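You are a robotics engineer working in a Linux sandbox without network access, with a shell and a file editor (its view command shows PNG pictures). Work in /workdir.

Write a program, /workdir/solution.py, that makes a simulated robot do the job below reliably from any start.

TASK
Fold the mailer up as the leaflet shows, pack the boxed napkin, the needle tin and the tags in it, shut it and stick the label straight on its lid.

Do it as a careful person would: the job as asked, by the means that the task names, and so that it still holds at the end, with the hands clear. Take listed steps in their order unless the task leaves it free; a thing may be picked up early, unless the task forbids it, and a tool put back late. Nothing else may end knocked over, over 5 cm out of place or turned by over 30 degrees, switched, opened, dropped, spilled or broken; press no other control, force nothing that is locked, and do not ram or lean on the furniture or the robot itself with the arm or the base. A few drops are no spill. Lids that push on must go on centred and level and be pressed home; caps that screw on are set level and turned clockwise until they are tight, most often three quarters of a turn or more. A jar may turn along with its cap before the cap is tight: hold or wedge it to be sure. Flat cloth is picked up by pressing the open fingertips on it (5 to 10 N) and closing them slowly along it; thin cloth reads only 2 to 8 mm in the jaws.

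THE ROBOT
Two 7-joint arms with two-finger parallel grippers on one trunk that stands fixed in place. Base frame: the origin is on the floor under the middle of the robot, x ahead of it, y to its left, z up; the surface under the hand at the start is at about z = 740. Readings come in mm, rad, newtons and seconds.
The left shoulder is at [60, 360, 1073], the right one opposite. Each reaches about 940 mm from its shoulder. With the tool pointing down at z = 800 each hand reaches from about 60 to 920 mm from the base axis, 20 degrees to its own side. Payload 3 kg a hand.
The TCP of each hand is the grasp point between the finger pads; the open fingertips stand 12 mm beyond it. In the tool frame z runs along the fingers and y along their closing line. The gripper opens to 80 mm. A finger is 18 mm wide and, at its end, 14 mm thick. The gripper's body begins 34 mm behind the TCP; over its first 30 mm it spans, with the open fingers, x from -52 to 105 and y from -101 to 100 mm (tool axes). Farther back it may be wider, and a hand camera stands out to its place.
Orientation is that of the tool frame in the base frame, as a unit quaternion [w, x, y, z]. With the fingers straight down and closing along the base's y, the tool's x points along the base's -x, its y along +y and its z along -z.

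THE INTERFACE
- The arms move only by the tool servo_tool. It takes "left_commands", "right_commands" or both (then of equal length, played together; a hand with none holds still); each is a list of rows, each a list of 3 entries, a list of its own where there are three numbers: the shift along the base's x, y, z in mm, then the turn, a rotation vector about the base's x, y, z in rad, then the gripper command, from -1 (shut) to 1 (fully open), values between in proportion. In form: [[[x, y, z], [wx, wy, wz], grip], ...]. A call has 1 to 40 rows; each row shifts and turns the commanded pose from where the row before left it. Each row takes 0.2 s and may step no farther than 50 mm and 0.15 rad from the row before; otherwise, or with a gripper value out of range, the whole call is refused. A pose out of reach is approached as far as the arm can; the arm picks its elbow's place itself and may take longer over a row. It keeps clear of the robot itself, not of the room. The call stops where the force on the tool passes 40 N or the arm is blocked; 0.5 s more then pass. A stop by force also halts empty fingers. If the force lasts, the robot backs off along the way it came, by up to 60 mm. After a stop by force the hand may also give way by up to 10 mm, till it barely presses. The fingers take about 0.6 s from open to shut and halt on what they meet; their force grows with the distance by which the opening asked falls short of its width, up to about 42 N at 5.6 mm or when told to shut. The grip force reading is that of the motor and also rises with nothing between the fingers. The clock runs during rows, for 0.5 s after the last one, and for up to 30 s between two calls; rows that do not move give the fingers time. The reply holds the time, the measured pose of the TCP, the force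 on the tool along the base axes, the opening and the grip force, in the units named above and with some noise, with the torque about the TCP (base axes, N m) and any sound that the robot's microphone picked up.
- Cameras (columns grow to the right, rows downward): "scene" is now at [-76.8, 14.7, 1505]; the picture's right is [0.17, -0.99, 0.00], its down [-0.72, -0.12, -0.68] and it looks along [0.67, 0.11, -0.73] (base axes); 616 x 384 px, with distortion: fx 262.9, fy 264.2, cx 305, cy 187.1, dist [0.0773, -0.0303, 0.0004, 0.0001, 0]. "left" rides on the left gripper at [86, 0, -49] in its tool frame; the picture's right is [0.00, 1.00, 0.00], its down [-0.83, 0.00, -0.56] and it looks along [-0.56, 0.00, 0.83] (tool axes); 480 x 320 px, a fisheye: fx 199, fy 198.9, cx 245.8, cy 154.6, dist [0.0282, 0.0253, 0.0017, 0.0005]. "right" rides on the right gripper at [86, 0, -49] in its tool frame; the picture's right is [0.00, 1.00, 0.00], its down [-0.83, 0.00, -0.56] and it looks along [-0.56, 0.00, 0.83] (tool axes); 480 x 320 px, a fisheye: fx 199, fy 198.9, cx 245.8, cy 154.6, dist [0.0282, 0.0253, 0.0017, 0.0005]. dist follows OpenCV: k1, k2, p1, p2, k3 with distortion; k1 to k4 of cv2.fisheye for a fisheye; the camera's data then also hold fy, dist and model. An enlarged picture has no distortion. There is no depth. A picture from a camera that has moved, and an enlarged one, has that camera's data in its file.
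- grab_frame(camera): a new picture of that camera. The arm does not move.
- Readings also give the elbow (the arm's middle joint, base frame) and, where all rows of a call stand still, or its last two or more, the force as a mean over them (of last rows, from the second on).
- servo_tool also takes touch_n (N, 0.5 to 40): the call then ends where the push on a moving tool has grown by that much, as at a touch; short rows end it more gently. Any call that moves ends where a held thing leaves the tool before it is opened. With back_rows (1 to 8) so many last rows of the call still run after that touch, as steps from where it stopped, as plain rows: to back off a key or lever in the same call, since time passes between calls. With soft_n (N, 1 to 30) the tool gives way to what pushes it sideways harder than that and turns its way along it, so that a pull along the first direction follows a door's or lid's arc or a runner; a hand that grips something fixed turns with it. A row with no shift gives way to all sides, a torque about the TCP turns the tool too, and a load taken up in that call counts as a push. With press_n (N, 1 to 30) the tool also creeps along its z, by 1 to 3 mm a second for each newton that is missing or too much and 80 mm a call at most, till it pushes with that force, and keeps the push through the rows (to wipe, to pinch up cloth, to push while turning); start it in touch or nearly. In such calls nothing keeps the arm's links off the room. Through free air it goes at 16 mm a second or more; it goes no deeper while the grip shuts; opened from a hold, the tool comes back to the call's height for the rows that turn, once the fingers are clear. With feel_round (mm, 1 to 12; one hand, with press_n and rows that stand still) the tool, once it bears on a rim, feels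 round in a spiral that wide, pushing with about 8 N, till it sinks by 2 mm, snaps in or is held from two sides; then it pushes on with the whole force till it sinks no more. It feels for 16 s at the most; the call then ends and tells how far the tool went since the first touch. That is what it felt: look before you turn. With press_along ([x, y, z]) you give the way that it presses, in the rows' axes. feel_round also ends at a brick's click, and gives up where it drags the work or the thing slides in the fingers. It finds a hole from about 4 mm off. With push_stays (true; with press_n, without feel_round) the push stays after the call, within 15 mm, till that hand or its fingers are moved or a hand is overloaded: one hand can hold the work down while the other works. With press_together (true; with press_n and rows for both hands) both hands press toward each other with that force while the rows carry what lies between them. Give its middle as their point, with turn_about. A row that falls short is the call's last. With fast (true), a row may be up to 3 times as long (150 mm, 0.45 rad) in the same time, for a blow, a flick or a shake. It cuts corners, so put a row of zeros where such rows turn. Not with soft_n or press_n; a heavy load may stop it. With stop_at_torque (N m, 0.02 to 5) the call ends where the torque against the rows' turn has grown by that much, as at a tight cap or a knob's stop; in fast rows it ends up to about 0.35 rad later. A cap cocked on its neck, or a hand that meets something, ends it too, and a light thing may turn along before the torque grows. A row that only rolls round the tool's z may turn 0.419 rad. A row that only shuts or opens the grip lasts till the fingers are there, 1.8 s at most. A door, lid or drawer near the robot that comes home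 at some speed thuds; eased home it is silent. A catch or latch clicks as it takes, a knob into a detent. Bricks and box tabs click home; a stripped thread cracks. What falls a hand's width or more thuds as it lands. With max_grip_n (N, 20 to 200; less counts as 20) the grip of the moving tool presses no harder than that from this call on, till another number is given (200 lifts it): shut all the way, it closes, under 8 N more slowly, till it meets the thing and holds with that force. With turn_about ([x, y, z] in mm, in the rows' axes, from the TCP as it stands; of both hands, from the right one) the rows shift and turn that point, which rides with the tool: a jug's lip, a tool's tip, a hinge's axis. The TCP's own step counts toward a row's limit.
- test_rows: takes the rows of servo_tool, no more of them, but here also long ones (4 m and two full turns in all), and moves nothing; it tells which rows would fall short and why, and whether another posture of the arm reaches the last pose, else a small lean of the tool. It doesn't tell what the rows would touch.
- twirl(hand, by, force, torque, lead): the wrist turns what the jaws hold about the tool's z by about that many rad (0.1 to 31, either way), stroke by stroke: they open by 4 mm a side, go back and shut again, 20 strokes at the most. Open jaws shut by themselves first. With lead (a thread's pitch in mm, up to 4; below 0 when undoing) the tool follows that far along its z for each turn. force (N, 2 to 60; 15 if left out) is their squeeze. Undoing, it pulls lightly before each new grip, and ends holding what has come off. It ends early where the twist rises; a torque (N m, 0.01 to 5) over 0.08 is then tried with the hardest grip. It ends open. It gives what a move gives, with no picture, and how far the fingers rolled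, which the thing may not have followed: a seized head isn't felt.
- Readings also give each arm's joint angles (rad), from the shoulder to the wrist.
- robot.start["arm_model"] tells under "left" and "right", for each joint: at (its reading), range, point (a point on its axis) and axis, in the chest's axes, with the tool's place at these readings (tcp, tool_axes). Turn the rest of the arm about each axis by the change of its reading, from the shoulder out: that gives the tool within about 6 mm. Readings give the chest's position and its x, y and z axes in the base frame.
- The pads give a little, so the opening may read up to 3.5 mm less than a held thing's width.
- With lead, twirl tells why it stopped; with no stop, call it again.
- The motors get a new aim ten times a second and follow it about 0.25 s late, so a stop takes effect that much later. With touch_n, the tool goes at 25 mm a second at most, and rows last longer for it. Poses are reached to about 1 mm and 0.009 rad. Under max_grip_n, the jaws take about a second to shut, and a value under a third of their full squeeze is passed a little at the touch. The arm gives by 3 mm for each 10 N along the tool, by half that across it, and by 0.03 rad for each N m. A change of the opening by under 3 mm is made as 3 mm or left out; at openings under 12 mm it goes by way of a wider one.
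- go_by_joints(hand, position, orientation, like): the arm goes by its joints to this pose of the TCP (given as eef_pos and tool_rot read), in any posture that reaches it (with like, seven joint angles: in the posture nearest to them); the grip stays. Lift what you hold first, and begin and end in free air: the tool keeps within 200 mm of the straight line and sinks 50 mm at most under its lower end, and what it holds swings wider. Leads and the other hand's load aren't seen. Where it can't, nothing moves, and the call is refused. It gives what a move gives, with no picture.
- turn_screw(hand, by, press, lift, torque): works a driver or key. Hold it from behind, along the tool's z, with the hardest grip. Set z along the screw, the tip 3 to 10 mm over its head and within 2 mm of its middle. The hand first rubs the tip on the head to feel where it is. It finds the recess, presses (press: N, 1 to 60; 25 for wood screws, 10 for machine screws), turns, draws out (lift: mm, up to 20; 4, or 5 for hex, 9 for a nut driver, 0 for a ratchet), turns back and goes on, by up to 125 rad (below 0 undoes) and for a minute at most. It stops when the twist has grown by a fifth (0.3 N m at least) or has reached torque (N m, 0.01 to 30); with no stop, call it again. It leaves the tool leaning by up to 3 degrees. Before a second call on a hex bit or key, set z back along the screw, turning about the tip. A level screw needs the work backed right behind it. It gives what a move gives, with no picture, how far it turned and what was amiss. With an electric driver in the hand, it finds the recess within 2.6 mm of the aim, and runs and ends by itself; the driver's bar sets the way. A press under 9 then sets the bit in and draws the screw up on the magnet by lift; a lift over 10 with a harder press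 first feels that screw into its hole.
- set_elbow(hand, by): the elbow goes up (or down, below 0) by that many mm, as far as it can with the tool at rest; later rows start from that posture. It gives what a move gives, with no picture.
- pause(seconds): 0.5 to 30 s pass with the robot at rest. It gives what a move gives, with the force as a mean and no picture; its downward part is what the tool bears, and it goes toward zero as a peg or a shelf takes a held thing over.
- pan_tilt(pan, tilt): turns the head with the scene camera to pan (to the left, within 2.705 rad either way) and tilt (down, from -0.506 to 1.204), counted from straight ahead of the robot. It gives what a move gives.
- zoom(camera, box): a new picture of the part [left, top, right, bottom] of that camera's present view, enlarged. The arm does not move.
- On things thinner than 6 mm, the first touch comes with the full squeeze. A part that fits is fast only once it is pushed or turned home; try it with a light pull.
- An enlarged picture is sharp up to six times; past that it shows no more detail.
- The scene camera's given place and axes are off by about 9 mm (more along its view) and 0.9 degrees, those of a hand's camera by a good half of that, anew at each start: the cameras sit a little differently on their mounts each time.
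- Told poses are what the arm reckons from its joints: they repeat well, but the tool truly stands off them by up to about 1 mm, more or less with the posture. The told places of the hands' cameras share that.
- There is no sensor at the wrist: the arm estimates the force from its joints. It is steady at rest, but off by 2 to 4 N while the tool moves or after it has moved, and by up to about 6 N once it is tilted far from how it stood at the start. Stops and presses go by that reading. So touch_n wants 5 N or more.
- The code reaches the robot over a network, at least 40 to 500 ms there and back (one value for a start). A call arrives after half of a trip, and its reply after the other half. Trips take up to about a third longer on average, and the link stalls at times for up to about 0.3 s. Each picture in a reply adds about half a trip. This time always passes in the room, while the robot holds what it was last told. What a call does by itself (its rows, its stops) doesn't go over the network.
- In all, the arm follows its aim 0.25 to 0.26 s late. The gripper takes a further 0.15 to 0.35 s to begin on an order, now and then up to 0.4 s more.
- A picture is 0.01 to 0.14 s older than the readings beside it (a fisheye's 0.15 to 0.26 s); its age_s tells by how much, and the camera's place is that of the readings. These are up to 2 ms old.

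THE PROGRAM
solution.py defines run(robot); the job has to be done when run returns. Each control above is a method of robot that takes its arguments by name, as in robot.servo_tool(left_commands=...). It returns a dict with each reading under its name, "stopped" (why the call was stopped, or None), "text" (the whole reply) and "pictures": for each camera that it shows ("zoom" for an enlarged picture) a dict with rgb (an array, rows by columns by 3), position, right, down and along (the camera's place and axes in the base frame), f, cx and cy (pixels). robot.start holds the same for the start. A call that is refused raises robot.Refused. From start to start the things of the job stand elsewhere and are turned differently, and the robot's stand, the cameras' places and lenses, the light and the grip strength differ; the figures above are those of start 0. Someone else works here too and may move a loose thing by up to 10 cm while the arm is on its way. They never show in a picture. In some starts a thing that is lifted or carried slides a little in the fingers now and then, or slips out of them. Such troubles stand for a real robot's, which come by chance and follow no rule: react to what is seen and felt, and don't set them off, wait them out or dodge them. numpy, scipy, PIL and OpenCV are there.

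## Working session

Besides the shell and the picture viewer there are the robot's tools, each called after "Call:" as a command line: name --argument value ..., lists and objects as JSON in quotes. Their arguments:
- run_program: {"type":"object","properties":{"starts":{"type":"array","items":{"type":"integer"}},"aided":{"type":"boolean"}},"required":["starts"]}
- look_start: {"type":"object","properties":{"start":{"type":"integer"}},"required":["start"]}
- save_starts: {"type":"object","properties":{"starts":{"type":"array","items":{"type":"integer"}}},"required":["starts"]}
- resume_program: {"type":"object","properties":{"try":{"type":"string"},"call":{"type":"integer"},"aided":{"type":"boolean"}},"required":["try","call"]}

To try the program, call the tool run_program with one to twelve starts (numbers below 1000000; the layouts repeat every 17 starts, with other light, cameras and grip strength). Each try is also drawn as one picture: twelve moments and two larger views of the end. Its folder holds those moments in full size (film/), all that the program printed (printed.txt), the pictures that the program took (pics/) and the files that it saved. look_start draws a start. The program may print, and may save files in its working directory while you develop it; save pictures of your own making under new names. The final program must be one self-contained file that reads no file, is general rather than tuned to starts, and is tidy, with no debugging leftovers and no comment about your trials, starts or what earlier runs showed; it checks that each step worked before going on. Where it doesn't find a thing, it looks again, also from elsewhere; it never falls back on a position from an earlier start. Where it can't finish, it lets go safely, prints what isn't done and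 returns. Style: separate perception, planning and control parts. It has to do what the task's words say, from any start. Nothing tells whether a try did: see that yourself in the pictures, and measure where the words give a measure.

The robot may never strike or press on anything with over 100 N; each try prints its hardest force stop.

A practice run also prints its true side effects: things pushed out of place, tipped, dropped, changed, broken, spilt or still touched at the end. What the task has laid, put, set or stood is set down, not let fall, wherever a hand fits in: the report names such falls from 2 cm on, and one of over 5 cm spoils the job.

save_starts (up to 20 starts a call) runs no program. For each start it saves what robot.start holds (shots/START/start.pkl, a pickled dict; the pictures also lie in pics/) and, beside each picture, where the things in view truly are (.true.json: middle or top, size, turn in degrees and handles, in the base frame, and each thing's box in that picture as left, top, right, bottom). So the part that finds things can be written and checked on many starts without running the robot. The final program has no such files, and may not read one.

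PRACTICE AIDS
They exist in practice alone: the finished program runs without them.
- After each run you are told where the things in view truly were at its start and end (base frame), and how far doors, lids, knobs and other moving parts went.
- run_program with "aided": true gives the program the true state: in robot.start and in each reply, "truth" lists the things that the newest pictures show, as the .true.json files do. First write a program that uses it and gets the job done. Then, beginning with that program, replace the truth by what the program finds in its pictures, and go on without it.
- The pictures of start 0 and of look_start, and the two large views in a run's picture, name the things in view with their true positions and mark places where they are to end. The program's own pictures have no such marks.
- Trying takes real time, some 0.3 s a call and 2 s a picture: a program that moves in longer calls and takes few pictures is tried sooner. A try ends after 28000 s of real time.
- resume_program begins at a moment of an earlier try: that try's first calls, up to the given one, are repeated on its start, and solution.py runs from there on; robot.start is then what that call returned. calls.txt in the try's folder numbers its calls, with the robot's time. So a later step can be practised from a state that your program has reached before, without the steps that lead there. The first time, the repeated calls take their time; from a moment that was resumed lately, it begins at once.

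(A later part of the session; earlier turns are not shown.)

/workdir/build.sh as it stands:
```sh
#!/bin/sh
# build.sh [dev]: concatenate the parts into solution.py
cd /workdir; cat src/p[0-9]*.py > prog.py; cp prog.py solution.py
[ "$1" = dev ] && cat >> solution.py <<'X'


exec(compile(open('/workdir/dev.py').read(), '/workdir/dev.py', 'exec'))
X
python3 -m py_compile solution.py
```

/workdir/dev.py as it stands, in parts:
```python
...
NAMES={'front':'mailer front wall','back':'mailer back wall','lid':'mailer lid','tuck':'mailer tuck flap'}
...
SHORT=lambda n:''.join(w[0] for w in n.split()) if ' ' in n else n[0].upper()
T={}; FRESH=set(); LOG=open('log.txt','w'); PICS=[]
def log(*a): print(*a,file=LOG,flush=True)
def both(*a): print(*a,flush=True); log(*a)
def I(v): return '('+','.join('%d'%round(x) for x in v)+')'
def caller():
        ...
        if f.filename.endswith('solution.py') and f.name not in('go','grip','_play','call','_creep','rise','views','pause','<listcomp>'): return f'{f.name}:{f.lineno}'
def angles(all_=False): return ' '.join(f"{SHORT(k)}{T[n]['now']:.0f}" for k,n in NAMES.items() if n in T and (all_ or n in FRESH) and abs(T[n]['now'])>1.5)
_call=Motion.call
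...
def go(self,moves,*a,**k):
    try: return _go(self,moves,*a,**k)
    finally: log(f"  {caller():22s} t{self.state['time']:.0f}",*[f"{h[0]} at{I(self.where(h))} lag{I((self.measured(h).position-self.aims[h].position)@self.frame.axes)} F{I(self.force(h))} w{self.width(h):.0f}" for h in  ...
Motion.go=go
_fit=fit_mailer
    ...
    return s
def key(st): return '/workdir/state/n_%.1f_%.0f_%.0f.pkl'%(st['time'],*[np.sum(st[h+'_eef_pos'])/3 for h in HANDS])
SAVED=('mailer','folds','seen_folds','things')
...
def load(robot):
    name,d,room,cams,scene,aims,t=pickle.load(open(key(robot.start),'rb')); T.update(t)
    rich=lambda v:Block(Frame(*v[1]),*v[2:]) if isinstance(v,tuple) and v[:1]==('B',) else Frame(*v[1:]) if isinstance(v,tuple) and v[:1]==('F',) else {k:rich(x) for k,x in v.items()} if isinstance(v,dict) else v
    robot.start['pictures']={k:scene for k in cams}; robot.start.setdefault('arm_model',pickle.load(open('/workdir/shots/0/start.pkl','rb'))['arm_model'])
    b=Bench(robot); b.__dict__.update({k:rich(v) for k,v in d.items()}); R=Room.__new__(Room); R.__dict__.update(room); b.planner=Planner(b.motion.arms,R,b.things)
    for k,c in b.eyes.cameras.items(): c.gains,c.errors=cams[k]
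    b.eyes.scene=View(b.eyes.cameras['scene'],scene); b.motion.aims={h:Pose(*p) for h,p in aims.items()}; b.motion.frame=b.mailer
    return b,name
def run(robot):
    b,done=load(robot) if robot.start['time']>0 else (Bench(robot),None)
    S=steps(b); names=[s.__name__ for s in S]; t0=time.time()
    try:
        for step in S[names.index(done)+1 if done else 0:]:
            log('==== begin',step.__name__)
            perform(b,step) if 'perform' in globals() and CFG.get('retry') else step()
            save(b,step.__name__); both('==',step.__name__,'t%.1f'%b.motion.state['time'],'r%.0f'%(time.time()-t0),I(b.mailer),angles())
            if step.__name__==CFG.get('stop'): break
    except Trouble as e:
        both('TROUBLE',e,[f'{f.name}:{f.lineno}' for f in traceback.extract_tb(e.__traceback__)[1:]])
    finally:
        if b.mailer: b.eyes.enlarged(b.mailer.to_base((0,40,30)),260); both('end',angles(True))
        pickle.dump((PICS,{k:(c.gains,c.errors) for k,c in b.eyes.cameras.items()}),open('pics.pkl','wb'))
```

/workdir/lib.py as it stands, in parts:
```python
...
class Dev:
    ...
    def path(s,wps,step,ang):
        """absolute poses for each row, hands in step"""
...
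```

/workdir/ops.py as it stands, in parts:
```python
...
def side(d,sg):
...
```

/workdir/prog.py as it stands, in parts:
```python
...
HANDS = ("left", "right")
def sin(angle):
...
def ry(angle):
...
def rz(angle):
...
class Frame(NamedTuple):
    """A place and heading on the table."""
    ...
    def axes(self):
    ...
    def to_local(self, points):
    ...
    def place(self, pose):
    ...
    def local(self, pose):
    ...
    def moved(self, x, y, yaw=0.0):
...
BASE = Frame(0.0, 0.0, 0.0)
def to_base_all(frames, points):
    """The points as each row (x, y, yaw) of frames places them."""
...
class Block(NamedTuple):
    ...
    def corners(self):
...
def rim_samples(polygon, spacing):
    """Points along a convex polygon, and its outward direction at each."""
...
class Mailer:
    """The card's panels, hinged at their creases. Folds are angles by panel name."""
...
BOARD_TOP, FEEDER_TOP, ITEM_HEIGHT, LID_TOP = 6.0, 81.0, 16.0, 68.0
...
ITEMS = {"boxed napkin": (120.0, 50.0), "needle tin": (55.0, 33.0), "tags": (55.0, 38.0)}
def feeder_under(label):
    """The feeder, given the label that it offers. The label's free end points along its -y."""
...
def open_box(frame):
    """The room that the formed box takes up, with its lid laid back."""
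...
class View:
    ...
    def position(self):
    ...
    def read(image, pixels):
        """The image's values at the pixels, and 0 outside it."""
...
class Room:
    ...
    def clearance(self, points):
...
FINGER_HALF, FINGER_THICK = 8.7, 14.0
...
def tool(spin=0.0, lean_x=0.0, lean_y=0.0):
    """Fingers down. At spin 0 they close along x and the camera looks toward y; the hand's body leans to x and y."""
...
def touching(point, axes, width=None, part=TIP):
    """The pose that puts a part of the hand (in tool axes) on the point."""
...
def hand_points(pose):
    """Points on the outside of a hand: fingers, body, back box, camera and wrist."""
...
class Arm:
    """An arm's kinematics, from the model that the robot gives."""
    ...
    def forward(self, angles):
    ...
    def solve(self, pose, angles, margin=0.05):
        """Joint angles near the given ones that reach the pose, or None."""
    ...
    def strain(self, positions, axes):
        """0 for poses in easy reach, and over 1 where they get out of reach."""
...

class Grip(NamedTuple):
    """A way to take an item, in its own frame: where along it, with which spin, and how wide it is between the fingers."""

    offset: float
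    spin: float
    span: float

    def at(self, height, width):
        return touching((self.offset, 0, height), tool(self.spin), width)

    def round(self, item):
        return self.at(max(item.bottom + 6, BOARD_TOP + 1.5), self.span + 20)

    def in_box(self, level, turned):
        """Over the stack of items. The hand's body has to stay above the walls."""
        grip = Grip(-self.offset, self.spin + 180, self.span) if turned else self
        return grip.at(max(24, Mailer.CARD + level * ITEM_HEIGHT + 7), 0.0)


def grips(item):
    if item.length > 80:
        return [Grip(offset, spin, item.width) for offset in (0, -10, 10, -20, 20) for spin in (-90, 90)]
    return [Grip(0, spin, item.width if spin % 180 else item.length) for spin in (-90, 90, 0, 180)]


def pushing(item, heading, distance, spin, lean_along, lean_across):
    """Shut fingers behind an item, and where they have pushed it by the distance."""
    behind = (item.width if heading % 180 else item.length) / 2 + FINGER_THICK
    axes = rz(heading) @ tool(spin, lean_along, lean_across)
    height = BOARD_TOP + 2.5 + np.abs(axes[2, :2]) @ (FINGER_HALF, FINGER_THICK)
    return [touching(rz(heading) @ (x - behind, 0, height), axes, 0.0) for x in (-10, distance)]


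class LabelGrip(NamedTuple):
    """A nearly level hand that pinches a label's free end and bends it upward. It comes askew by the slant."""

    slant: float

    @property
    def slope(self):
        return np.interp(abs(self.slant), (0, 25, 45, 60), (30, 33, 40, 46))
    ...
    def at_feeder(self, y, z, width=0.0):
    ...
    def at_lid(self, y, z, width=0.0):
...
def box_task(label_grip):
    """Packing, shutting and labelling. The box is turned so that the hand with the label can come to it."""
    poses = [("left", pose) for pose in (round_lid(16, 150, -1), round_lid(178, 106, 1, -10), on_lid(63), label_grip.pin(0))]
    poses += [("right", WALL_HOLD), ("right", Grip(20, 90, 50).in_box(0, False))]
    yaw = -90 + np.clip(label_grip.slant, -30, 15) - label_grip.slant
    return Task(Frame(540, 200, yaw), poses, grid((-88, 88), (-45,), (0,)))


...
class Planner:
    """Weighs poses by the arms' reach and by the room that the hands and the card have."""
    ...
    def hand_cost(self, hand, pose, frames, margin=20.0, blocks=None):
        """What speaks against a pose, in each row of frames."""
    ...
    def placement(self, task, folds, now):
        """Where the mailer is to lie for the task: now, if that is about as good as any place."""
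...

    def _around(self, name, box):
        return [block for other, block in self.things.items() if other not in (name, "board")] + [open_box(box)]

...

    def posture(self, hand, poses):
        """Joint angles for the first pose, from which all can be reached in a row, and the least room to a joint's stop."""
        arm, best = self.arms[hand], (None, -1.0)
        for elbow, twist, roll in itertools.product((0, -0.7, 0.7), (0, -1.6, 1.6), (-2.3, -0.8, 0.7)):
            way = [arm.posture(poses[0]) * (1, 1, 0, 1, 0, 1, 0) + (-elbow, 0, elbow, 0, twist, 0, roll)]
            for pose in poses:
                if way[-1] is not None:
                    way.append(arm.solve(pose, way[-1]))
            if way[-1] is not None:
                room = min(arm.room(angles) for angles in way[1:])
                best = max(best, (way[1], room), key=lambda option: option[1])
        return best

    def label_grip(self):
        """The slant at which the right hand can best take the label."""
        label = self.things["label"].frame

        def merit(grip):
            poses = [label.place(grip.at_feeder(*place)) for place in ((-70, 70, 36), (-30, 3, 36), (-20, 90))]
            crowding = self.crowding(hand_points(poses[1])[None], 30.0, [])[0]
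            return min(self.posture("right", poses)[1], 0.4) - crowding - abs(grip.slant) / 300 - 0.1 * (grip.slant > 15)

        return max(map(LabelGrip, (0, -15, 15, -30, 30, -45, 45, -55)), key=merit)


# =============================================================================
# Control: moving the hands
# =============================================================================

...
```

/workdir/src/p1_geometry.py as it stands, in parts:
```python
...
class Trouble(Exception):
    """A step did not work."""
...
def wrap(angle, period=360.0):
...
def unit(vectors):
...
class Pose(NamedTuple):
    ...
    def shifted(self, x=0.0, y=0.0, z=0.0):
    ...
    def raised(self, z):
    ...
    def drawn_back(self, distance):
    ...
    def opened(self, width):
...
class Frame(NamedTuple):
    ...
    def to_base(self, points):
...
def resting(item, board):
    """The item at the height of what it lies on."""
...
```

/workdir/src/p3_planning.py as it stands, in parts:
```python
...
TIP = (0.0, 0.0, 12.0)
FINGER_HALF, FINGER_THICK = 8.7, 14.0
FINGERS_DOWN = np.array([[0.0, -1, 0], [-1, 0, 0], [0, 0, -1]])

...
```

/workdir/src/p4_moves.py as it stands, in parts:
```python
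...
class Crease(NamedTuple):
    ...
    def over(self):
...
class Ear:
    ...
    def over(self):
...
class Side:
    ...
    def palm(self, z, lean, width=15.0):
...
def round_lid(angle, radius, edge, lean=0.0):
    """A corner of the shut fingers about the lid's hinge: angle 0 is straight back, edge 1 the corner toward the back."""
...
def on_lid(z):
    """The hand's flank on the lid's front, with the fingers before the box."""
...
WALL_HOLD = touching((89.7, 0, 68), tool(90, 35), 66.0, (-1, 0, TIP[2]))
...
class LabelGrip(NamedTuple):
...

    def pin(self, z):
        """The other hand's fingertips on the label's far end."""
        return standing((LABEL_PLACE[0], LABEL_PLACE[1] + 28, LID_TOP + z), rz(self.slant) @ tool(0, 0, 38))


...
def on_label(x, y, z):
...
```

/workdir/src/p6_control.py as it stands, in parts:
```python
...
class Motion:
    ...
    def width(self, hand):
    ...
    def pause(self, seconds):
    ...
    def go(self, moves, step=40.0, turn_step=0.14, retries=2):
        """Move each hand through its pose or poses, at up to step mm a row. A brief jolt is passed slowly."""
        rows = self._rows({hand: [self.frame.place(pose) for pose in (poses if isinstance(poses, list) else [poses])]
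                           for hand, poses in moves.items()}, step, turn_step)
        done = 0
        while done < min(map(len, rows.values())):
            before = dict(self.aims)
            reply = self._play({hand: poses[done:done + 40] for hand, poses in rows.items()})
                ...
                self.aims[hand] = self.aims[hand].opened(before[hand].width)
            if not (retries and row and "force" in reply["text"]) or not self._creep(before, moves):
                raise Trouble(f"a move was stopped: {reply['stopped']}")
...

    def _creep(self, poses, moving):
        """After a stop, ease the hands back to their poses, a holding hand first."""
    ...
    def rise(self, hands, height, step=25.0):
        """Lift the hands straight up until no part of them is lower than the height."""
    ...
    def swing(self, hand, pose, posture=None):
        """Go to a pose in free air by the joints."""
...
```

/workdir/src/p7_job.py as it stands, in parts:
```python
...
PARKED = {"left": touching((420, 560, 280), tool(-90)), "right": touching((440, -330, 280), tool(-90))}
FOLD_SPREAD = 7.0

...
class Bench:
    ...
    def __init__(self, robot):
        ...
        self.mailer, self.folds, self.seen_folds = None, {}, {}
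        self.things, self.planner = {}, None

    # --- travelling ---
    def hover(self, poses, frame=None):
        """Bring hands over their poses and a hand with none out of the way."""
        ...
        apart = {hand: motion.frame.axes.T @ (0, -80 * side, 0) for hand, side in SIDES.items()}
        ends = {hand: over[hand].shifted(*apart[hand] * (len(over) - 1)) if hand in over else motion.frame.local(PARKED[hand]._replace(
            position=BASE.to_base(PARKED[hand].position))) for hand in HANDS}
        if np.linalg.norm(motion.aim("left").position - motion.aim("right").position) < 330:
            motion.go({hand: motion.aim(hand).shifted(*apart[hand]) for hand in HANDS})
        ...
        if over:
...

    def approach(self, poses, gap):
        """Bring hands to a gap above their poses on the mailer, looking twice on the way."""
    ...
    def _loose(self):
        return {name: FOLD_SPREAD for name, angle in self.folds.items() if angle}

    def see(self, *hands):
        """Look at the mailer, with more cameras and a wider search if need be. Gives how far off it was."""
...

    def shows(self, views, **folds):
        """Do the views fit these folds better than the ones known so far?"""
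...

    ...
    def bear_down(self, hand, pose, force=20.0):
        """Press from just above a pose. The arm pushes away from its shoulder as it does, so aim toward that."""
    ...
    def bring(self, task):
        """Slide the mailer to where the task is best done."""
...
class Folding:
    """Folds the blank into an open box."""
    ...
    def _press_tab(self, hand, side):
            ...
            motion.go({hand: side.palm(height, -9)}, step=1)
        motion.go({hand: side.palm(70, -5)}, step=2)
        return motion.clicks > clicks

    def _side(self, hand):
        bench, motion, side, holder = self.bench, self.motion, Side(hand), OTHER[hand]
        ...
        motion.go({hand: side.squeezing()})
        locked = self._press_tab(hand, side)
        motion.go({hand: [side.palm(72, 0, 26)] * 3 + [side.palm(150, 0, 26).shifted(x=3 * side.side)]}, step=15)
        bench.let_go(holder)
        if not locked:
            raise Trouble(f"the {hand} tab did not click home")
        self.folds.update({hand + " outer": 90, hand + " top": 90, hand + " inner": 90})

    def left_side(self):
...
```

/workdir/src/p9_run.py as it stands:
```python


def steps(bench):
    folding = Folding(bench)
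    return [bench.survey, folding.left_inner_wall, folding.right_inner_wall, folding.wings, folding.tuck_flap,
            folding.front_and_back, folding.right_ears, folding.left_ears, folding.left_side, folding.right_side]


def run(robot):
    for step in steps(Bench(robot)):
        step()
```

```bash
cd /workdir && python3 - <<'E'
p='src/p4_moves.py'; s=open(p).read()
i=s.index("class Grip(NamedTuple)"); j=s.index("def pushing")
s=s[:i]+'''class Grip(NamedTuple):
    """A way to take an item, in its own frame: where along it, the hand's spin, and its lean about the closing line."""

    item: Block
    offset: float
    spin: float
    lean: float = 0.0

    @property
    def span(self):
        return self.item.width if self.spin % 180 else self.item.length

    def at(self, height, width):
        return touching((self.offset, 0, height + FINGER_HALF * abs(sin(self.lean)) / 2), tool(self.spin) @ ry(self.lean), width)

    def around(self, room=20.0):
        return self.at(max(self.item.bottom + 6, BOARD_TOP + 2.5), self.span + room)

    def in_box(self, level, turned):
        """Over the stack of items. The hand's body has to stay above the walls."""
        grip = self._replace(offset=-self.offset, spin=self.spin + 180) if turned else self
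        return grip.at(max(24, Mailer.CARD + level * ITEM_HEIGHT + 7), 0.0)


def grips(item, offsets, leans=(0,)):
    if item.length > 80:
        return [Grip(item, *way) for way in itertools.product(offsets, (-90, 90), leans)]
    return [Grip(item, 0, *way) for way in itertools.product((-90, 90, 0, 180), leans)]


class Shift(NamedTuple):
    """A way to move an item to a better spot: the hand's first and last pose in its frame, and whether it grips."""

    cost: float
    start: Pose
    end: Pose
    gripped: bool
    goal: Frame


'''+s[j:]
s=s.replace('''("right", Grip(20, 90, 50).in_box(0, False))]''','''("right", touching((20, 0, 24), tool(90), 55))]''')
open(p,'w').write(s)

p='src/p5_planner.py'; s=open(p).read()
i=s.index("    def _around(")
s=s[:i]+'''
class Picker:
    """Plans how the right hand gets an item into the box."""

    def __init__(self, planner, name, box):
        self.planner, self.box, self.item = planner, box, planner.things[name]
        self.blocks = [block for other, block in planner.things.items() if other not in (name, "board")] + [open_box(box)]
        self.grips = grips(self.item, (0, -10, 10, -20, 20))

    def _hand_cost(self, pose, frames):
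        return 4 * self.planner.hand_cost("right", pose, frames, 14.0, self.blocks)

    def _grip_costs(self, frames):
        return np.array([self._hand_cost(grip.around(), frames) + abs(grip.offset) / 200 + 0.2 * (grip.span > self.item.width)
                         for grip in self.grips])

    def _way_costs(self, ways):
        """What speaks against sliding the item through each series of frames, and taking it up at its end."""
        rim = rim_samples(self.item._replace(frame=BASE).corners()[[0, 2, 6, 4], :2], 10.0)[0]
        swept = to_base_all(ways.reshape(-1, 3), np.column_stack([rim, np.ones(len(rim))])).reshape(len(ways), -1, 3)
        blocks = self.blocks + [self.planner.things["board"]] * (self.item.bottom < 1)
        return (self._grip_costs(ways[:, -1]).min(0) + np.linalg.norm(ways[:, -1, :2] - self.item.frame[:2], axis=1) / 400
                + 4 * self.planner.crowding(swept, 6.0, blocks) + 5 * (ways[:, -1, 0] < self.planner.room.edge + 60))

    @staticmethod
    def _ways(start, shifts):
        return np.array([[start.moved(*(share * shift[:2])) for share in (0.1, 0.4, 0.7, 1)] for shift in shifts])

    def grip(self):
        """The best upright grip where the item lies, and what speaks against it."""
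        costs = self._grip_costs([self.item.frame])[:, 0]
        return self.grips[costs.argmin()], costs.min()

    def _pushes(self):
        for heading, distance in itertools.product((0, 90, 180, 270), (25, 50, 70, 85, 110)):
            way = self._ways(self.item.frame, [rz(heading) @ (distance, 0, 0)])
            cost = self._way_costs(way)[0]
            for spin, along, across in itertools.product((0, 180), (0, -15), (0, -12, 12, -24, 24)):
                poses = pushing(self.item, heading, distance, spin, along, across)
                yield Shift(cost + max(self._hand_cost(pose, [self.item.frame])[0] for pose in poses)
                            + (abs(along) + abs(across)) / 100, *poses, False, Frame(*way[0, -1]))

    def _drags(self):
        """A leaning hand reaches farther, and one that is set askew keeps clear of more; the item turns to fit it."""
        frame = self.item.frame
        shifts = [rz(heading) @ (distance, 0, 0) for heading in range(0, 360, 15) for distance in (40, 70, 100, 135, 170)]
        for offset, skew in itertools.product((-48, 48), (-20, 0, 20)) if self.item.length > 80 else [(0, 0)]:
            start = frame.moved(offset, 0, skew).moved(-offset, 0)
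            ways = self._ways(start, shifts)
            way_costs = self._way_costs(ways) + abs(skew) / 60 + 0.3
            for grip in grips(self.item, [offset], (0, -15, 15, -30, 30, -40, 40)):
                pose = grip.around(30 if skew else 20)
                floor = 4 * np.maximum(BOARD_TOP + 22 - hand_points(pose)[20:, 2].min(), 0) / 10
                costs = way_costs + abs(grip.lean) / 100 + floor + np.maximum(
                    self._hand_cost(pose, [start]), self._hand_cost(pose, ways.reshape(-1, 3)).reshape(len(ways), -1).max(1))
                goal = Frame(*ways[costs.argmin(), -1])
                yield Shift(costs.min(), frame.local(start.place(pose)), frame.local(goal.place(pose)), True, goal)

    def shift(self):
        """The push or drag that best frees the item."""
        return min(itertools.chain(self._pushes(), self._drags()), key=lambda shift: shift.cost)

    def turned(self, grip):
        """Is it easier on the wrist to turn the item round on its way into the box?"""
        arm = self.planner.arms["right"]
        roll = arm.posture(self.item.frame.place(grip.around()))[6]
        poses = [self.box.place(grip.in_box(0, turned)) for turned in (False, True)]
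        return bool(np.argmin([abs(arm.posture(pose)[6] - roll) + 5 * arm.strain(*pose[:2]) for pose in poses]))
'''
s=s.replace('''

class Picker:''','''
    def posture(self, hand, poses):
        """Joint angles for the first pose from which all can be reached in a row, and the least room on that way."""
        arm, best = self.arms[hand], (None, -1.0)
        for elbow, twist, roll in itertools.product((0, -0.7, 0.7), (0, -1.6, 1.6), (-2.3, -0.8, 0.7)):
            way = [arm.posture(poses[0]) * (1, 1, 0, 1, 0, 1, 0) + (-elbow, 0, elbow, 0, twist, 0, roll)]
            for pose in poses:
                if way[-1] is not None:
                    way.append(arm.solve(pose, way[-1]))
            if way[-1] is not None:
                joints = np.concatenate([arm.forward(angles)[1][3:] for angles in way[1:]])
                room = min(*map(arm.room, way[1:]), (self.room.clearance(joints).min() - 70) / 150)
                best = max(best, (way[1], room), key=lambda option: option[1])
        return best

    def label_grip(self):
        """The slant at which the right hand can best take the label."""
        label = self.things["label"].frame

        def merit(grip):
            poses = [label.place(grip.at_feeder(*place)) for place in ((-70, 70, 36), (-30, 3, 36), (-20, 90))]
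            crowding = self.crowding(hand_points(poses[1])[None], 30.0, [])[0]
            return min(self.posture("right", poses)[1], 0.4) - crowding - abs(grip.slant) / 300 - 0.1 * (grip.slant > 15)

        return max(map(LabelGrip, (0, -15, 15, -30, 30, -45, 45, -55)), key=merit)


class Picker:''')
open(p,'w').write(s)
E
./build.sh dev; cat > /tmp/t7.py <<'E'
import sys; sys.path.insert(0,'/workdir')
from prog import *
import pickle,time
np.set_printoptions(precision=2, suppress=True, linewidth=200)
R=pickle.load(open('/workdir/state/rooms.pkl','rb'))
for s,(st,now,room,things) in R.items():
    if len(sys.argv)>1 and str(s) not in sys.argv[1:]: continue
    things['feeder']=feeder_under(things['label']); P=Planner({h:Arm(st,h) for h in HANDS},room,things); t=time.time()
    lg=P.label_grip(); L=things['label'].frame
    q,rm=P.posture('right',[L.place(lg.at_feeder(*p)) for p in ((-70,70,36),(-30,3,36),(-20,90))])
    folds={'front':90,'back':89,'lid':-88,'tuck':67,**{f'{h} {n}':90 for h in HANDS for n in('outer','top','inner','front ear','back ear','wing')}}
    task=box_task(lg); box=P.placement(task,folds,Frame(521,210,-92))
    q2,rm2=P.posture('right',[box.place(lg.at_lid(*p)) for p in ((-20,120),(-24,21),(-80,21))])
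    txt=f'{s:2d} slant{lg.slant} room{rm:.2f} put{rm2:.2f}'
    for n in ITEMS:
        pk=Picker(P,n,box); g,c=pk.grip()
        if c>0.8:
            sh=pk.shift(); txt+=f' | {c:.1f} {"drag" if sh.gripped else "push"}{sh.start.position.round()}->{sh.end.position.round()[:2]} z{-sh.start.axes[:,2]} {sh.cost:.1f}'
        del things[n]
    print(txt,'%.0fs'%(time.time()-t))
E
python3 /tmp/t7.py
```

```text
 0 slant-55 room0.20 put0.46 | 22.1 push[84. -2. 22.]->[-36.  -2.] z[-0.   -0.21  0.98] 0.4 | 1.3 drag[ 0.  3. 25.]->[-28.  31.] z[0.   0.26 0.97] 0.5 | 4.1 drag[ 0.  3. 25.]->[28. 31.] z[-0.    0.26  0.97] 0.6 6s
 1 slant15 room0.55 put0.82 | 22.2 push[84. -2. 22.]->[-36.  -2.] z[-0.   -0.21  0.98] 0.4 4s
 2 slant15 room0.64 put0.84 | 22.7 push[84. -5. 23.]->[-36.  -5.] z[-0.   -0.41  0.91] 2.0 4s
 3 slant-45 room0.45 put0.51 | 23.4 push[-84.  -2.  22.]->[36. -2.] z[-0.   -0.21  0.98] 0.4 4s
 4 slant15 room0.43 put0.91 | 22.7 push[-84.  -2.  22.]->[36. -2.] z[-0.   -0.21  0.98] 0.4 4s
 5 slant0 room0.65 put0.83 | 22.4 push[-84.  -2.  22.]->[36. -2.] z[-0.   -0.21  0.98] 0.4 4s
 6 slant0 room0.79 put0.79 | 20.9 push[-84.  -5.  23.]->[36. -5.] z[-0.   -0.41  0.91] 0.5 4s
 7 slant0 room0.36 put0.79 | 22.9 push[84. -2. 22.]->[-36.  -2.] z[-0.   -0.21  0.98] 0.4 4s
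 8 slant-45 room0.44 put0.44 | 23.1 push[-84.  -2.  22.]->[36. -2.] z[-0.   -0.21  0.98] 0.4 4s
 9 slant-55 room0.20 put0.12 | 22.1 drag[-51.  -1.  25.]->[-151.  -10.] z[-0.24 -0.09  0.97] 4.5 | 24.1 drag[ 0.  6. 25.]->[-87.  56.] z[-0.    0.5   0.87] 1.0 | 62.1 drag[-0.  6. 25.]->[-164.   50.] z[-0.    0.5   0.87] 4.3 5s
10 slant0 room0.76 put0.82 | 22.2 push[-84.  -5.  23.]->[36. -5.] z[-0.   -0.41  0.91] 0.5 3s
11 slant-15 room0.44 put0.69 | 22.8 push[-84.  -2.  22.]->[36. -2.] z[-0.   -0.21  0.98] 0.4 4s
12 slant0 room0.79 put0.79 | 22.7 push[-84.  -5.  23.]->[36. -5.] z[-0.   -0.41  0.91] 0.5 4s
13 slant0 room0.48 put0.79 | 22.9 push[-84.  -2.  22.]->[36. -2.] z[-0.   -0.21  0.98] 0.4 4s
14 slant-55 room0.56 put0.37 | 22.5 drag[-51.  -1.  25.]->[-211.  -59.] z[-0.24 -0.09  0.97] 5.1 | 4.7 drag[-3.  0. 25.]->[-43.   0.] z[-0.26 -0.    0.97] 0.5 4s
15 slant0 room0.38 put0.83 | 22.1 push[-84.  -2.  22.]->[36. -2.] z[-0.   -0.21  0.98] 0.4 4s
16 slant0 room0.55 put0.85 | 22.4 push[-84.  -2.  22.]->[36. -2.] z[-0.   -0.21  0.98] 0.4 3s
```

```bash
cd /workdir && cat > /tmp/t8.py <<'E'
import sys; sys.path.insert(0,'/workdir')
from prog import *
import pickle,time
np.set_printoptions(precision=2, suppress=True, linewidth=200)
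R=pickle.load(open('/workdir/state/rooms.pkl','rb'))
for s,box in ((9,Frame(598,200,-70)),(14,Frame(549,191,-70)),(2,Frame(521,210,-92))):
    st,now,room,things=R[s]
    things['feeder']=feeder_under(things['label']); P=Planner({h:Arm(st,h) for h in HANDS},room,things)
    pk=Picker(P,'boxed napkin',box); fr=pk.item.frame
    print(s,fr,things['board'].frame, things['board'].frame.to_local(fr.origin))
    for off in (-48,48):
      for skew in (-20,0,20):
        start=fr.moved(off,0,skew).moved(-off,0); out=[]
        for g in grips(pk.item,[off],(-15,15,-30,30,-40,40)):
            p=start.place(g.around(30)); pts=hand_points(p)
            d={n:b.distance(pts).min() for n,b in things.items() if n not in('boxed napkin','board')}
            out.append((pk._hand_cost(g.around(30),[start])[0],g.spin,g.lean,P.arms['right'].strain(*p[:2]),min(d,key=d.get),min(d.values()),pts[20:,2].min()-740))
        shifts = [rz(heading) @ (distance, 0, 0) for heading in range(0, 360, 15) for distance in (40, 70, 100, 135, 170)]
        print(' ',off,skew,'way%.1f'%pk._way_costs(pk._ways(start,shifts)).min(),*['c%.1f sp%d l%d st%.1f %s%.0f z%.0f |'%o for o in sorted(out)[:3]])
E
python3 /tmp/t8.py
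```

```text
9 Frame(x=817.0, y=-197.0, yaw=78.0) Frame(x=np.float64(784.192), y=np.float64(-183.616), yaw=np.float64(76.58192945705122)) [ -5.41 -35.02   0.  ]
  -48 -20 way0.4 c14.6 sp-90 l-30 st0.0 feeder-13 z12 | c14.6 sp90 l30 st0.0 feeder-13 z38 | c17.8 sp-90 l-40 st0.0 feeder-16 z-9 |
  -48 0 way0.3 c2.8 sp-90 l-40 st0.0 feeder2 z-9 | c2.8 sp90 l40 st0.0 feeder2 z25 | c8.6 sp-90 l-30 st0.0 feeder-7 z12 |
  -48 20 way0.4 c0.6 sp-90 l-15 st0.0 needle tin9 z44 | c0.6 sp90 l15 st0.0 needle tin9 z52 | c0.8 sp-90 l-30 st0.0 needle tin8 z12 |
  48 -20 way0.4 c15.8 sp-90 l-15 st0.0 feeder-14 z44 | c32.2 sp-90 l15 st7.7 feeder6 z52 | c33.3 sp-90 l-30 st0.0 feeder-26 z12 |
  48 0 way0.3 c22.3 sp-90 l-15 st0.1 feeder-19 z44 | c22.3 sp90 l15 st0.1 feeder-19 z52 | c26.9 sp90 l30 st0.0 label-22 z38 |
  48 20 way0.3 c21.8 sp-90 l-30 st1.0 label-15 z12 | c21.8 sp90 l30 st1.0 label-15 z38 | c22.5 sp-90 l-15 st0.8 feeder-17 z44 |
14 Frame(x=770.0, y=-152.0, yaw=21.0) Frame(x=np.float64(765.904), y=np.float64(-113.2), yaw=np.float64(19.487957363344766)) [ -9.08 -37.94   0.  ]
  -48 -20 way0.4 c15.0 sp-90 l-30 st0.0 feeder-13 z12 | c15.0 sp90 l30 st0.0 feeder-13 z38 | c17.6 sp-90 l15 st0.0 feeder-15 z52 |
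  -48 0 way0.3 c2.4 sp-90 l-40 st0.0 feeder3 z-9 | c2.9 sp90 l40 st0.2 feeder3 z25 | c7.7 sp-90 l-30 st0.0 feeder-5 z12 |
  -48 20 way0.8 c0.6 sp-90 l-15 st0.0 needle tin9 z44 | c0.8 sp-90 l-30 st0.0 needle tin8 z12 | c1.0 sp-90 l-40 st0.0 needle tin7 z-9 |
  48 -20 way0.4 c15.8 sp-90 l-15 st0.0 feeder-14 z44 | c15.8 sp90 l15 st0.0 feeder-14 z52 | c33.3 sp-90 l-30 st0.0 feeder-26 z12 |
  48 0 way0.3 c22.5 sp-90 l-15 st0.0 feeder-19 z44 | c22.5 sp90 l15 st0.0 feeder-19 z52 | c26.9 sp-90 l-40 st0.0 label-22 z-9 |
  48 20 way0.3 c17.7 sp-90 l-30 st0.0 label-15 z12 | c18.6 sp-90 l-40 st0.0 label-16 z-9 | c19.6 sp-90 l-15 st0.0 feeder-17 z44 |
2 Frame(x=702.0, y=-109.0, yaw=179.0) Frame(x=np.float64(703.824), y=np.float64(-158.4), yaw=np.float64(-182.32228875976108)) [  3.82 -49.29   0.  ]
  -48 -20 way0.3 c14.0 sp-90 l30 st0.0 label-12 z38 | c14.0 sp90 l-30 st0.0 label-12 z12 | c17.7 sp-90 l15 st0.0 feeder-15 z52 |
  -48 0 way0.3 c21.4 sp-90 l15 st0.0 feeder-18 z52 | c21.4 sp90 l-15 st0.0 feeder-18 z44 | c22.5 sp-90 l30 st0.0 feeder-19 z38 |
  -48 20 way0.4 c4.1 sp-90 l-15 st0.9 needle tin9 z44 | c4.1 sp90 l15 st0.9 needle tin9 z52 | c15.8 sp-90 l15 st0.0 feeder-14 z52 |
  48 -20 way0.3 c1.0 sp-90 l30 st0.0 tags7 z38 | c1.0 sp90 l-30 st0.0 tags7 z12 | c1.1 sp-90 l40 st0.0 tags7 z25 |
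  48 0 way0.3 c5.6 sp-90 l40 st0.0 feeder-3 z25 | c5.6 sp90 l-40 st0.0 feeder-3 z-9 | c13.3 sp-90 l30 st0.0 feeder-11 z38 |
  48 20 way0.3 c16.5 sp-90 l30 st0.0 feeder-14 z38 | c16.5 sp90 l-30 st0.0 feeder-14 z12 | c17.7 sp-90 l-30 st0.0 label-15 z12 |
```

```bash
cd /workdir && python3 - <<'E'
p='src/p5_planner.py'; s=open(p).read()
s=s.replace('''                costs = way_costs + abs(grip.lean) / 100 + floor + np.maximum(
                    self._hand_cost(pose, [start]), self._hand_cost(pose, ways.reshape(-1, 3)).reshape(len(ways), -1).max(1))
''','''                moving = self._hand_cost(grip.around(0), ways.reshape(-1, 3)).reshape(len(ways), -1).max(1)
                costs = way_costs + abs(grip.lean) / 100 + floor + np.maximum(self._hand_cost(pose, [start]), moving)
''')
s=s.replace('''        blocks = self.blocks + [self.planner.things["board"]] * (self.item.bottom < 1)
''','''        blocks = [block for block in self.blocks if block.bottom < self.item.top] + [self.planner.things["board"]] * (self.item.bottom < 1)
''')
s=s.replace("floor = 4 * np.maximum(BOARD_TOP + 22 - hand_points(pose)[20:, 2].min(), 0) / 10","floor = 5.0 * (hand_points(pose)[FINGER_POINTS:, 2].min() < self.item.top)")
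open(p,'w').write(s)
p='src/p3_planning.py'; s=open(p).read()
s=s.replace("FINGER_HALF, FINGER_THICK = 8.7, 14.0\n","FINGER_HALF, FINGER_THICK, FINGER_POINTS = 8.7, 14.0, 20\n")
open(p,'w').write(s)
E
./build.sh dev; python3 /tmp/t7.py 9 14 2
```

```text
 2 slant15 room0.64 put0.84 | 22.7 push[84. -5. 23.]->[-36.  -5.] z[-0.   -0.41  0.91] 2.0 4s
 9 slant-55 room0.20 put0.12 | 22.1 drag[-51.  -1.  25.]->[-121.   -7.] z[-0.24 -0.09  0.97] 1.6 | 24.1 drag[ 0.  6. 25.]->[-87.  56.] z[-0.    0.5   0.87] 1.0 | 62.1 drag[-0.  8. 24.]->[-164.   52.] z[-0.    0.64  0.77] 3.7 5s
14 slant-55 room0.56 put0.37 | 22.5 drag[-51.  -1.  25.]->[-121.   -7.] z[-0.24 -0.09  0.97] 1.6 | 4.7 drag[-3.  0. 25.]->[-43.   0.] z[-0.26 -0.    0.97] 0.5 4s
```

```bash
cd /workdir && python3 - <<'E'
p='src/p5_planner.py'; s=open(p).read()
s=s.replace("for distance in (40, 70, 100, 135, 170)]","for distance in (40, 70, 100, 135, 170, 210)]")
s=s.replace('''poses = [label.place(grip.at_feeder(*place)) for place in ((-70, 70, 36), (-30, 3, 36), (-20, 90))]
            crowding = self.crowding(hand_points(poses[1])[None], 30.0, [])[0]''','''poses = [label.place(pose) for pose in grip.taking()]
            crowding = self.crowding(hand_points(poses[1])[None], 30.0, [])[0]''')
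open(p,'w').write(s)

p='src/p4_moves.py'; s=open(p).read()
s=s.replace('''    def pin(self, z):''','''    def taking(self):
        return [self.at_feeder(-70, 130, 36), self.at_feeder(-65, 4, 36), self.at_feeder(-30, 3, 36), self.at_feeder(-20, 130)]

    def laying(self):
        return [self.at_lid(-20, 150), self.at_lid(-23.5, 21), self.at_lid(-80, 21, 12)]

    def pin(self, z):''')
open(p,'w').write(s)

p='src/p6_control.py'; s=open(p).read()
s=s.replace('''if not (retries and row and "force" in reply["text"]) or not self._creep(before, moves):''','''if not (retries and row) or "blocked" in reply["stopped"] or not self._creep(before, moves):''')
open(p,'w').write(s)

p='src/p7_job.py'; s=open(p).read()
s=s.replace('''        ends = {hand: over[hand].shifted(*apart[hand] * (len(over) - 1)) if hand in over else motion.frame.local(PARKED[hand]._replace(
            position=BASE.to_base(PARKED[hand].position))) for hand in HANDS}
''','''        ends = {hand: motion.frame.local(BASE.place(pose)) for hand, pose in PARKED.items()}
        ends.update({hand: pose.shifted(*apart[hand] * (len(over) - 1)) for hand, pose in over.items()})
''')
s=s.replace('''        self.things, self.planner = {}, None
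''','''        self.things, self.planner, self.fixed = {}, None, set()
''')
s=s.replace('''        return {name: FOLD_SPREAD for name, angle in self.folds.items() if angle}''','''        return {name: FOLD_SPREAD for name, angle in self.folds.items() if angle and name not in self.fixed}''')
s=s.replace('''        self.folds.update({hand + " outer": 90, hand + " top": 90, hand + " inner": 90})
''','''        locked = ["front", "back", *(f"{hand} {part}" for part in ("outer", "top", "inner", "front ear", "back ear"))]
        self.folds.update(dict.fromkeys(locked, 89.5))
        bench.fixed.update(locked)
''')
s=s.replace('''        locked = self._press_tab(hand, side)''','''        clicked = self._press_tab(hand, side)''').replace("        if not locked:\n","        if not clicked:\n")
s=s.replace('''        motion.go({hand: side.palm(70, -5)}, step=2)
        return''','''        motion.go({hand: side.palm(70, -5)}, step=2)
        motion.go({hand: [side.palm(height, -7) for height in (66, 59)]}, step=1.5)
        motion.go({hand: side.palm(70, -5)}, step=2)
        return''')
s=s.replace('''    def shows(self''','''    def look_out(self, point, spin=-90.0, height=250.0):
        """The right hand's view of a spot from above."""
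        shoulder = self.motion.arms["right"].shoulder[:2]
        way = point[:2] - (rz(spin) @ (0, 60, 0))[:2] - shoulder
        place = shoulder + unit(way) * np.clip(np.linalg.norm(way), 380, 690)
        self.hover({"right": touching((place[0], max(place[1], -430), height), tool(spin), 80)}, BASE)
        return self.eyes.views("right")

    def search(self, name):
        """Find an item again, from more than one side if need be."""
        last = self.things[name]
        for spin, span in ((-90, 130), (-150, 130), (-30, 320)):
            views = self.look_out(last.frame.origin, spin)
            block = resting(find_block(views, name, last, span, turns=90)[0], self.things["board"])
            block, score = find_block(views, name, block)
            if score > FOUND:
                self.things[name] = block
                return
        raise Trouble(f"the {name} cannot be found")

    def still_there(self, name):
        """Look at an item with the right hand, and note its exact place if it has not moved."""
        block, score = find_block(self.eyes.views("right"), name, self.things[name])
        if score > FOUND:
            self.things[name], self.motion.frame = block, block.frame
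        return score > FOUND

    def shows(self''')
s=s.replace("FOLD_SPREAD = 7.0","FOLD_SPREAD, FOUND = 7.0, 0.3")
open(p,'w').write(s)

open('src/p8_rest.py','w').write('''

class Packing:
    """Stacks the items in the open box."""

    def __init__(self, bench):
        self.bench, self.motion = bench, bench.motion

    def place_box(self):
        bench = self.bench
        label, score = find_block(bench.look_out(bench.things["label"].frame.origin), "label", bench.things["label"], 20)
        if score < FOUND:
            raise Trouble("the label is not on its feeder")
        bench.things.update({"label": label, "feeder": feeder_under(label)})
        bench.things["board"] = bench.things["board"]._replace(frame=label.frame.moved(0, -50))
        bench.bring(box_task(bench.planner.label_grip()))

    def _descend(self, name, pose):
        """Bring the right hand down to a pose at an item, unless that has moved."""
        bench, motion = self.bench, self.motion
        bench.hover({"right": pose}, bench.things[name].frame)
        if bench.still_there(name):
            motion.go({"right": pose.raised(28)}, step=25)
            if bench.still_there(name):
                motion.go({"right": [pose.raised(24), pose]}, step=8)
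                return True
        return False

    def _shift(self, name, shift):
        bench, motion = self.bench, self.motion
        if not self._descend(name, shift.start):
            return
        if shift.gripped:
            item = resting(bench.things[name]._replace(frame=shift.goal), bench.things["board"])
            sink = bench.things[name].bottom - item.bottom
            motion.grip("right", 0)
            motion.go({"right": [pose.opened(0).raised(4 + max(-sink, 0)) for pose in (shift.start, shift.end)]}, step=12)
            motion.go({"right": shift.end.opened(0).raised(1 - sink)}, step=3)
            motion.grip("right", motion.width("right") + 14)
        else:
            motion.go({"right": shift.end}, step=6)
            motion.go({"right": shift.end.shifted(*6 * unit(shift.start.position - shift.end.position))})
        bench.things[name] = bench.things[name]._replace(frame=shift.goal)

    def _check_hold(self, name, grip):
        if abs(self.motion.width("right") - grip.span) > 6:
            raise Trouble(f"the {name} is not in the fingers")

    def _take(self, name):
        """Grip an item, after moving it to a better spot if need be. Gives the grip and its pose in the box."""
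        bench = self.bench
        for _ in range(7):
            bench.search(name)
            picker = Picker(bench.planner, name, bench.mailer)
            grip, cost = picker.grip()
            shift = picker.shift() if cost > 0.8 else None
            if shift and shift.cost < cost:
                self._shift(name, shift)
            elif self._descend(name, grip.around()):
                self.motion.grip("right", 0)
                self._check_hold(name, grip)
                return grip, grip.in_box(list(ITEMS).index(name), picker.turned(grip))
        raise Trouble(f"the {name} cannot be got at")

    def _stow(self, name):
        bench, motion = self.bench, self.motion
        grip, pose = self._take(name)
        bench.approach({"right": pose}, 80 - hand_points(pose)[:, 2].min())
        motion.go({"right": pose.raised(10)}, step=10)
        motion.go({"right": pose}, step=3)
        self._check_hold(name, grip)
        motion.grip("right", grip.span + (4.5 if grip.item.length > 80 else 8))
        if grip.item.length > 80:
            motion.grip("right", grip.span - 12)
        motion.rise(["right"], 110)
        del bench.things[name]

    def napkin(self):
        self._stow("boxed napkin")

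    def needle_tin(self):
        self._stow("needle tin")

    def tags(self):
        self._stow("tags")


class Finishing:
    """Shuts the box and labels it."""

    def __init__(self, bench):
        self.bench, self.motion = bench, bench.motion

    def lid(self):
        bench, motion = self.bench, self.motion
        bench.bring(box_task(bench.planner.label_grip()))
        start = round_lid(16, 150, -1)
        bench.approach({"left": start, "right": WALL_HOLD}, 10)
        bench.bear_down("right", WALL_HOLD)
        motion.go({"left": [start, round_lid(18, 125, -1), round_lid(23, 106, -1)]}, step=4)
        motion.go({"left": [round_lid(angle, np.interp(angle, (23, 90, 140), (106, 104, 103)), np.interp(angle, (75, 125), (-1, 1)))
                            for angle in np.linspace(23, 160, 22)[1:]]}, step=9)
        motion.go({"left": [round_lid(angle, 105, 1) for angle in (150, 135, 120, 105)] + [round_lid(105, 150, 1)]}, step=12)
        motion.go({"left": [round_lid(angle, radius, 1, lean) for angle, radius, lean in (
            (112, 150, 0), (116, 120, 0), (122, 100, 0), (128, 90, 0), (140, 90, 0), (150, 90, 0), (160, 90, -5),
            (170, 90, -10), (177, 91, -10), (178, 106, -6))]}, step=3)
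        motion.go({"left": [on_lid(112), on_lid(72)]}, step=3)
        motion.go({"left": on_lid(63)}, step=1)
        motion.pause(3)
        motion.go({"left": on_lid(83)}, step=2)
        motion.rise(["left"], 110, step=10)
        bench.folds.update({"lid": 90, "tuck": 90, "left wing": 90, "right wing": 90})
        bench.fixed.update(("tuck", "left wing", "right wing"))
        bench.hover({"left": touching((-190, 0, 130), tool(-90))})
        bench.see("left")

    def _swing(self, poses):
        posture, room = self.bench.planner.posture("right", [self.motion.frame.place(pose) for pose in poses])
        if posture is None:
            raise Trouble("the arm cannot hold the label that way")
        self.motion.swing("right", poses[0], posture)

    def take_label(self):
        bench, motion = self.bench, self.motion
        grip = bench.planner.label_grip()
        label = bench.things["label"]
        bench.hover({"right": touching((0, 0, 170), tool(-90 - label.frame.yaw), 36)}, label.frame)
        if not bench.still_there("label"):
            raise Trouble("the label is not on its feeder")
        motion.rise(["right"], 220)
        self._swing(grip.taking())
        motion.go({"right": grip.taking()[:2]}, step=20)
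        motion.go({"right": grip.taking()[2]}, step=5)
        motion.go({"right": [grip.at_feeder(-30, 6, width) for width in (30, 24, 18, 12, 6, 0, 0, 0, 0)]})
        motion.go({"right": grip.at_feeder(-26, 25)}, step=3)
        motion.go({"right": [grip.at_feeder(-20, 50), grip.at_feeder(-20, 70)]}, step=5)
        motion.go({"right": grip.taking()[3]}, step=15)
        bench.eyes.views("right")

    def lay_label(self):
        bench, motion = self.bench, self.motion
        grip = bench.planner.label_grip()
        motion.frame = bench.mailer
        self._swing(grip.laying())
        motion.go({"right": grip.at_lid(-20, 70)}, step=15)
        waiting = grip.pin(20).drawn_back(100)
        motion.swing("left", waiting)
        bench.see("left", "right")
        motion.go({"right": grip.at_lid(-20, 60), "left": waiting})
        for y, z in ((-19.5, 50), (-19.5, 40), (-21, 30), (-23.5, 21)):
            motion.go({"right": grip.at_lid(y, z)}, step=3)
        bench.eyes.views("left", "right")
        motion.go({"left": grip.pin(8)}, step=15)
        motion.go({"left": grip.pin(-4)}, step=1.5)
        motion.go({"right": [grip.at_lid(-23.5, 21, width) for width in (6, 12, 12, 12)]})
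        motion.go({"right": grip.at_lid(-56, 21, 12)}, step=2)
        motion.go({"left": [grip.pin(10), waiting]}, step=10)
        motion.go({"right": grip.at_lid(-80, 110, 12)}, step=10)
        bench.eyes.views("left", "right")

    def press_label(self):
        bench, motion = self.bench, self.motion
        bench.approach({"left": on_label(0, 28, 0)}, 8)
        for y in (30, 15, 0, -15, -30):
            motion.go({"left": [on_label(x, y, z) for x in (-12, 12) for z in (4, 1, -5, -5, 4)]}, step=2)
        motion.rise(["left"], 150)
        bench.eyes.views("left")
        bench.hover({})
''')
p='src/p9_run.py'; s=open(p).read()
s=s.replace("    folding = Folding(bench)\n","    folding, packing, finishing = Folding(bench), Packing(bench), Finishing(bench)\n")
s=s.replace("folding.right_side]","folding.right_side,\n            packing.place_box, packing.napkin, packing.needle_tin, packing.tags,\n            finishing.lid, finishing.take_label, finishing.lay_label, finishing.press_label]")
open(p,'w').write(s)

p='dev.py'; s=open(p).read()
s=s.replace("def key(st)",'''_fb=find_block
def find_block(views,name,block,*a,**k):
    t0=time.time(); b,sc=_fb(views,name,block,*a,**k); e=''
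    if name in T: m=T[name]; e='err%s yaw%.1f z%.0f'%(b.frame.to_local(m['centre'])[:2],wrap(m['yaw']-b.frame.yaw,180),m['centre'][2]-740)+('' if name in FRESH else '(old)')
    log('  FIND',caller(),name,I(b.frame),'score %.2f'%sc,e,'%.1fs'%(time.time()-t0)); return b,sc
def things(b):
    out=''
    for n in (*ITEMS,'label'):
        if n in T and b.mailer:
            m=T[n]; p=b.mailer.to_local(m['centre'])
            if np.hypot(*p[:2])<160: out+=f" {n[-6:]}{I(p)}y{wrap(m['yaw']-T['mailer']['yaw'],180):.1f}"+(f"t{m['tilt']:.0f}" if m.get('tilt',0)>2 else '')
    return out
def key(st)''')
s=s.replace("'|',angles())\nMotion.go","'|',angles()+(things(B[0]) if B else ''))\nB=[]\nMotion.go")
s=s.replace("    S=steps(b);","    B.append(b); S=steps(b);")
s=s.replace("I(b.mailer),angles())","I(b.mailer),angles() if len(b.fixed)<12 else ' '.join(w for w in angles().split() if w[0] in 'LT' or w[1]=='w')+things(b))")
s=s.replace("def angles(all_=False): return ' '.join(f\"{SHORT(k)}{T[n]['now']:.0f}\" for k,n in NAMES.items() if n in T","def angles(all_=False): return ' '.join(f\"{SHORT(k)}{T[n]['now']:.0f}\" for k,n in NAMES.items() if n in T and (all_ or not B or len(B[0].fixed)<12 or k in('lid','tuck','left wing','right wing'))")
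s=s.replace("both('end',angles(True))","both('end',angles(True),things(b))")
s=s.replace("    for k,c in b.eyes.cameras.items(): c.gains","""    if name=='right_side' and not b.fixed:
        L=['front','back']+[f'{h} {p}' for h in HANDS for p in ('outer','top','inner','front ear','back ear')]; b.folds.update(dict.fromkeys(L,89.5)); b.fixed.update(L)
    for k,c in b.eyes.cameras.items(): c.gains""")
open(p,'w').write(s)
E
echo '{"stop":"tags"}' > cfg.json; ./build.sh dev; grep pause runs/083_start15/calls.txt | tail -1
```

```text
511 929.1 s pause
```

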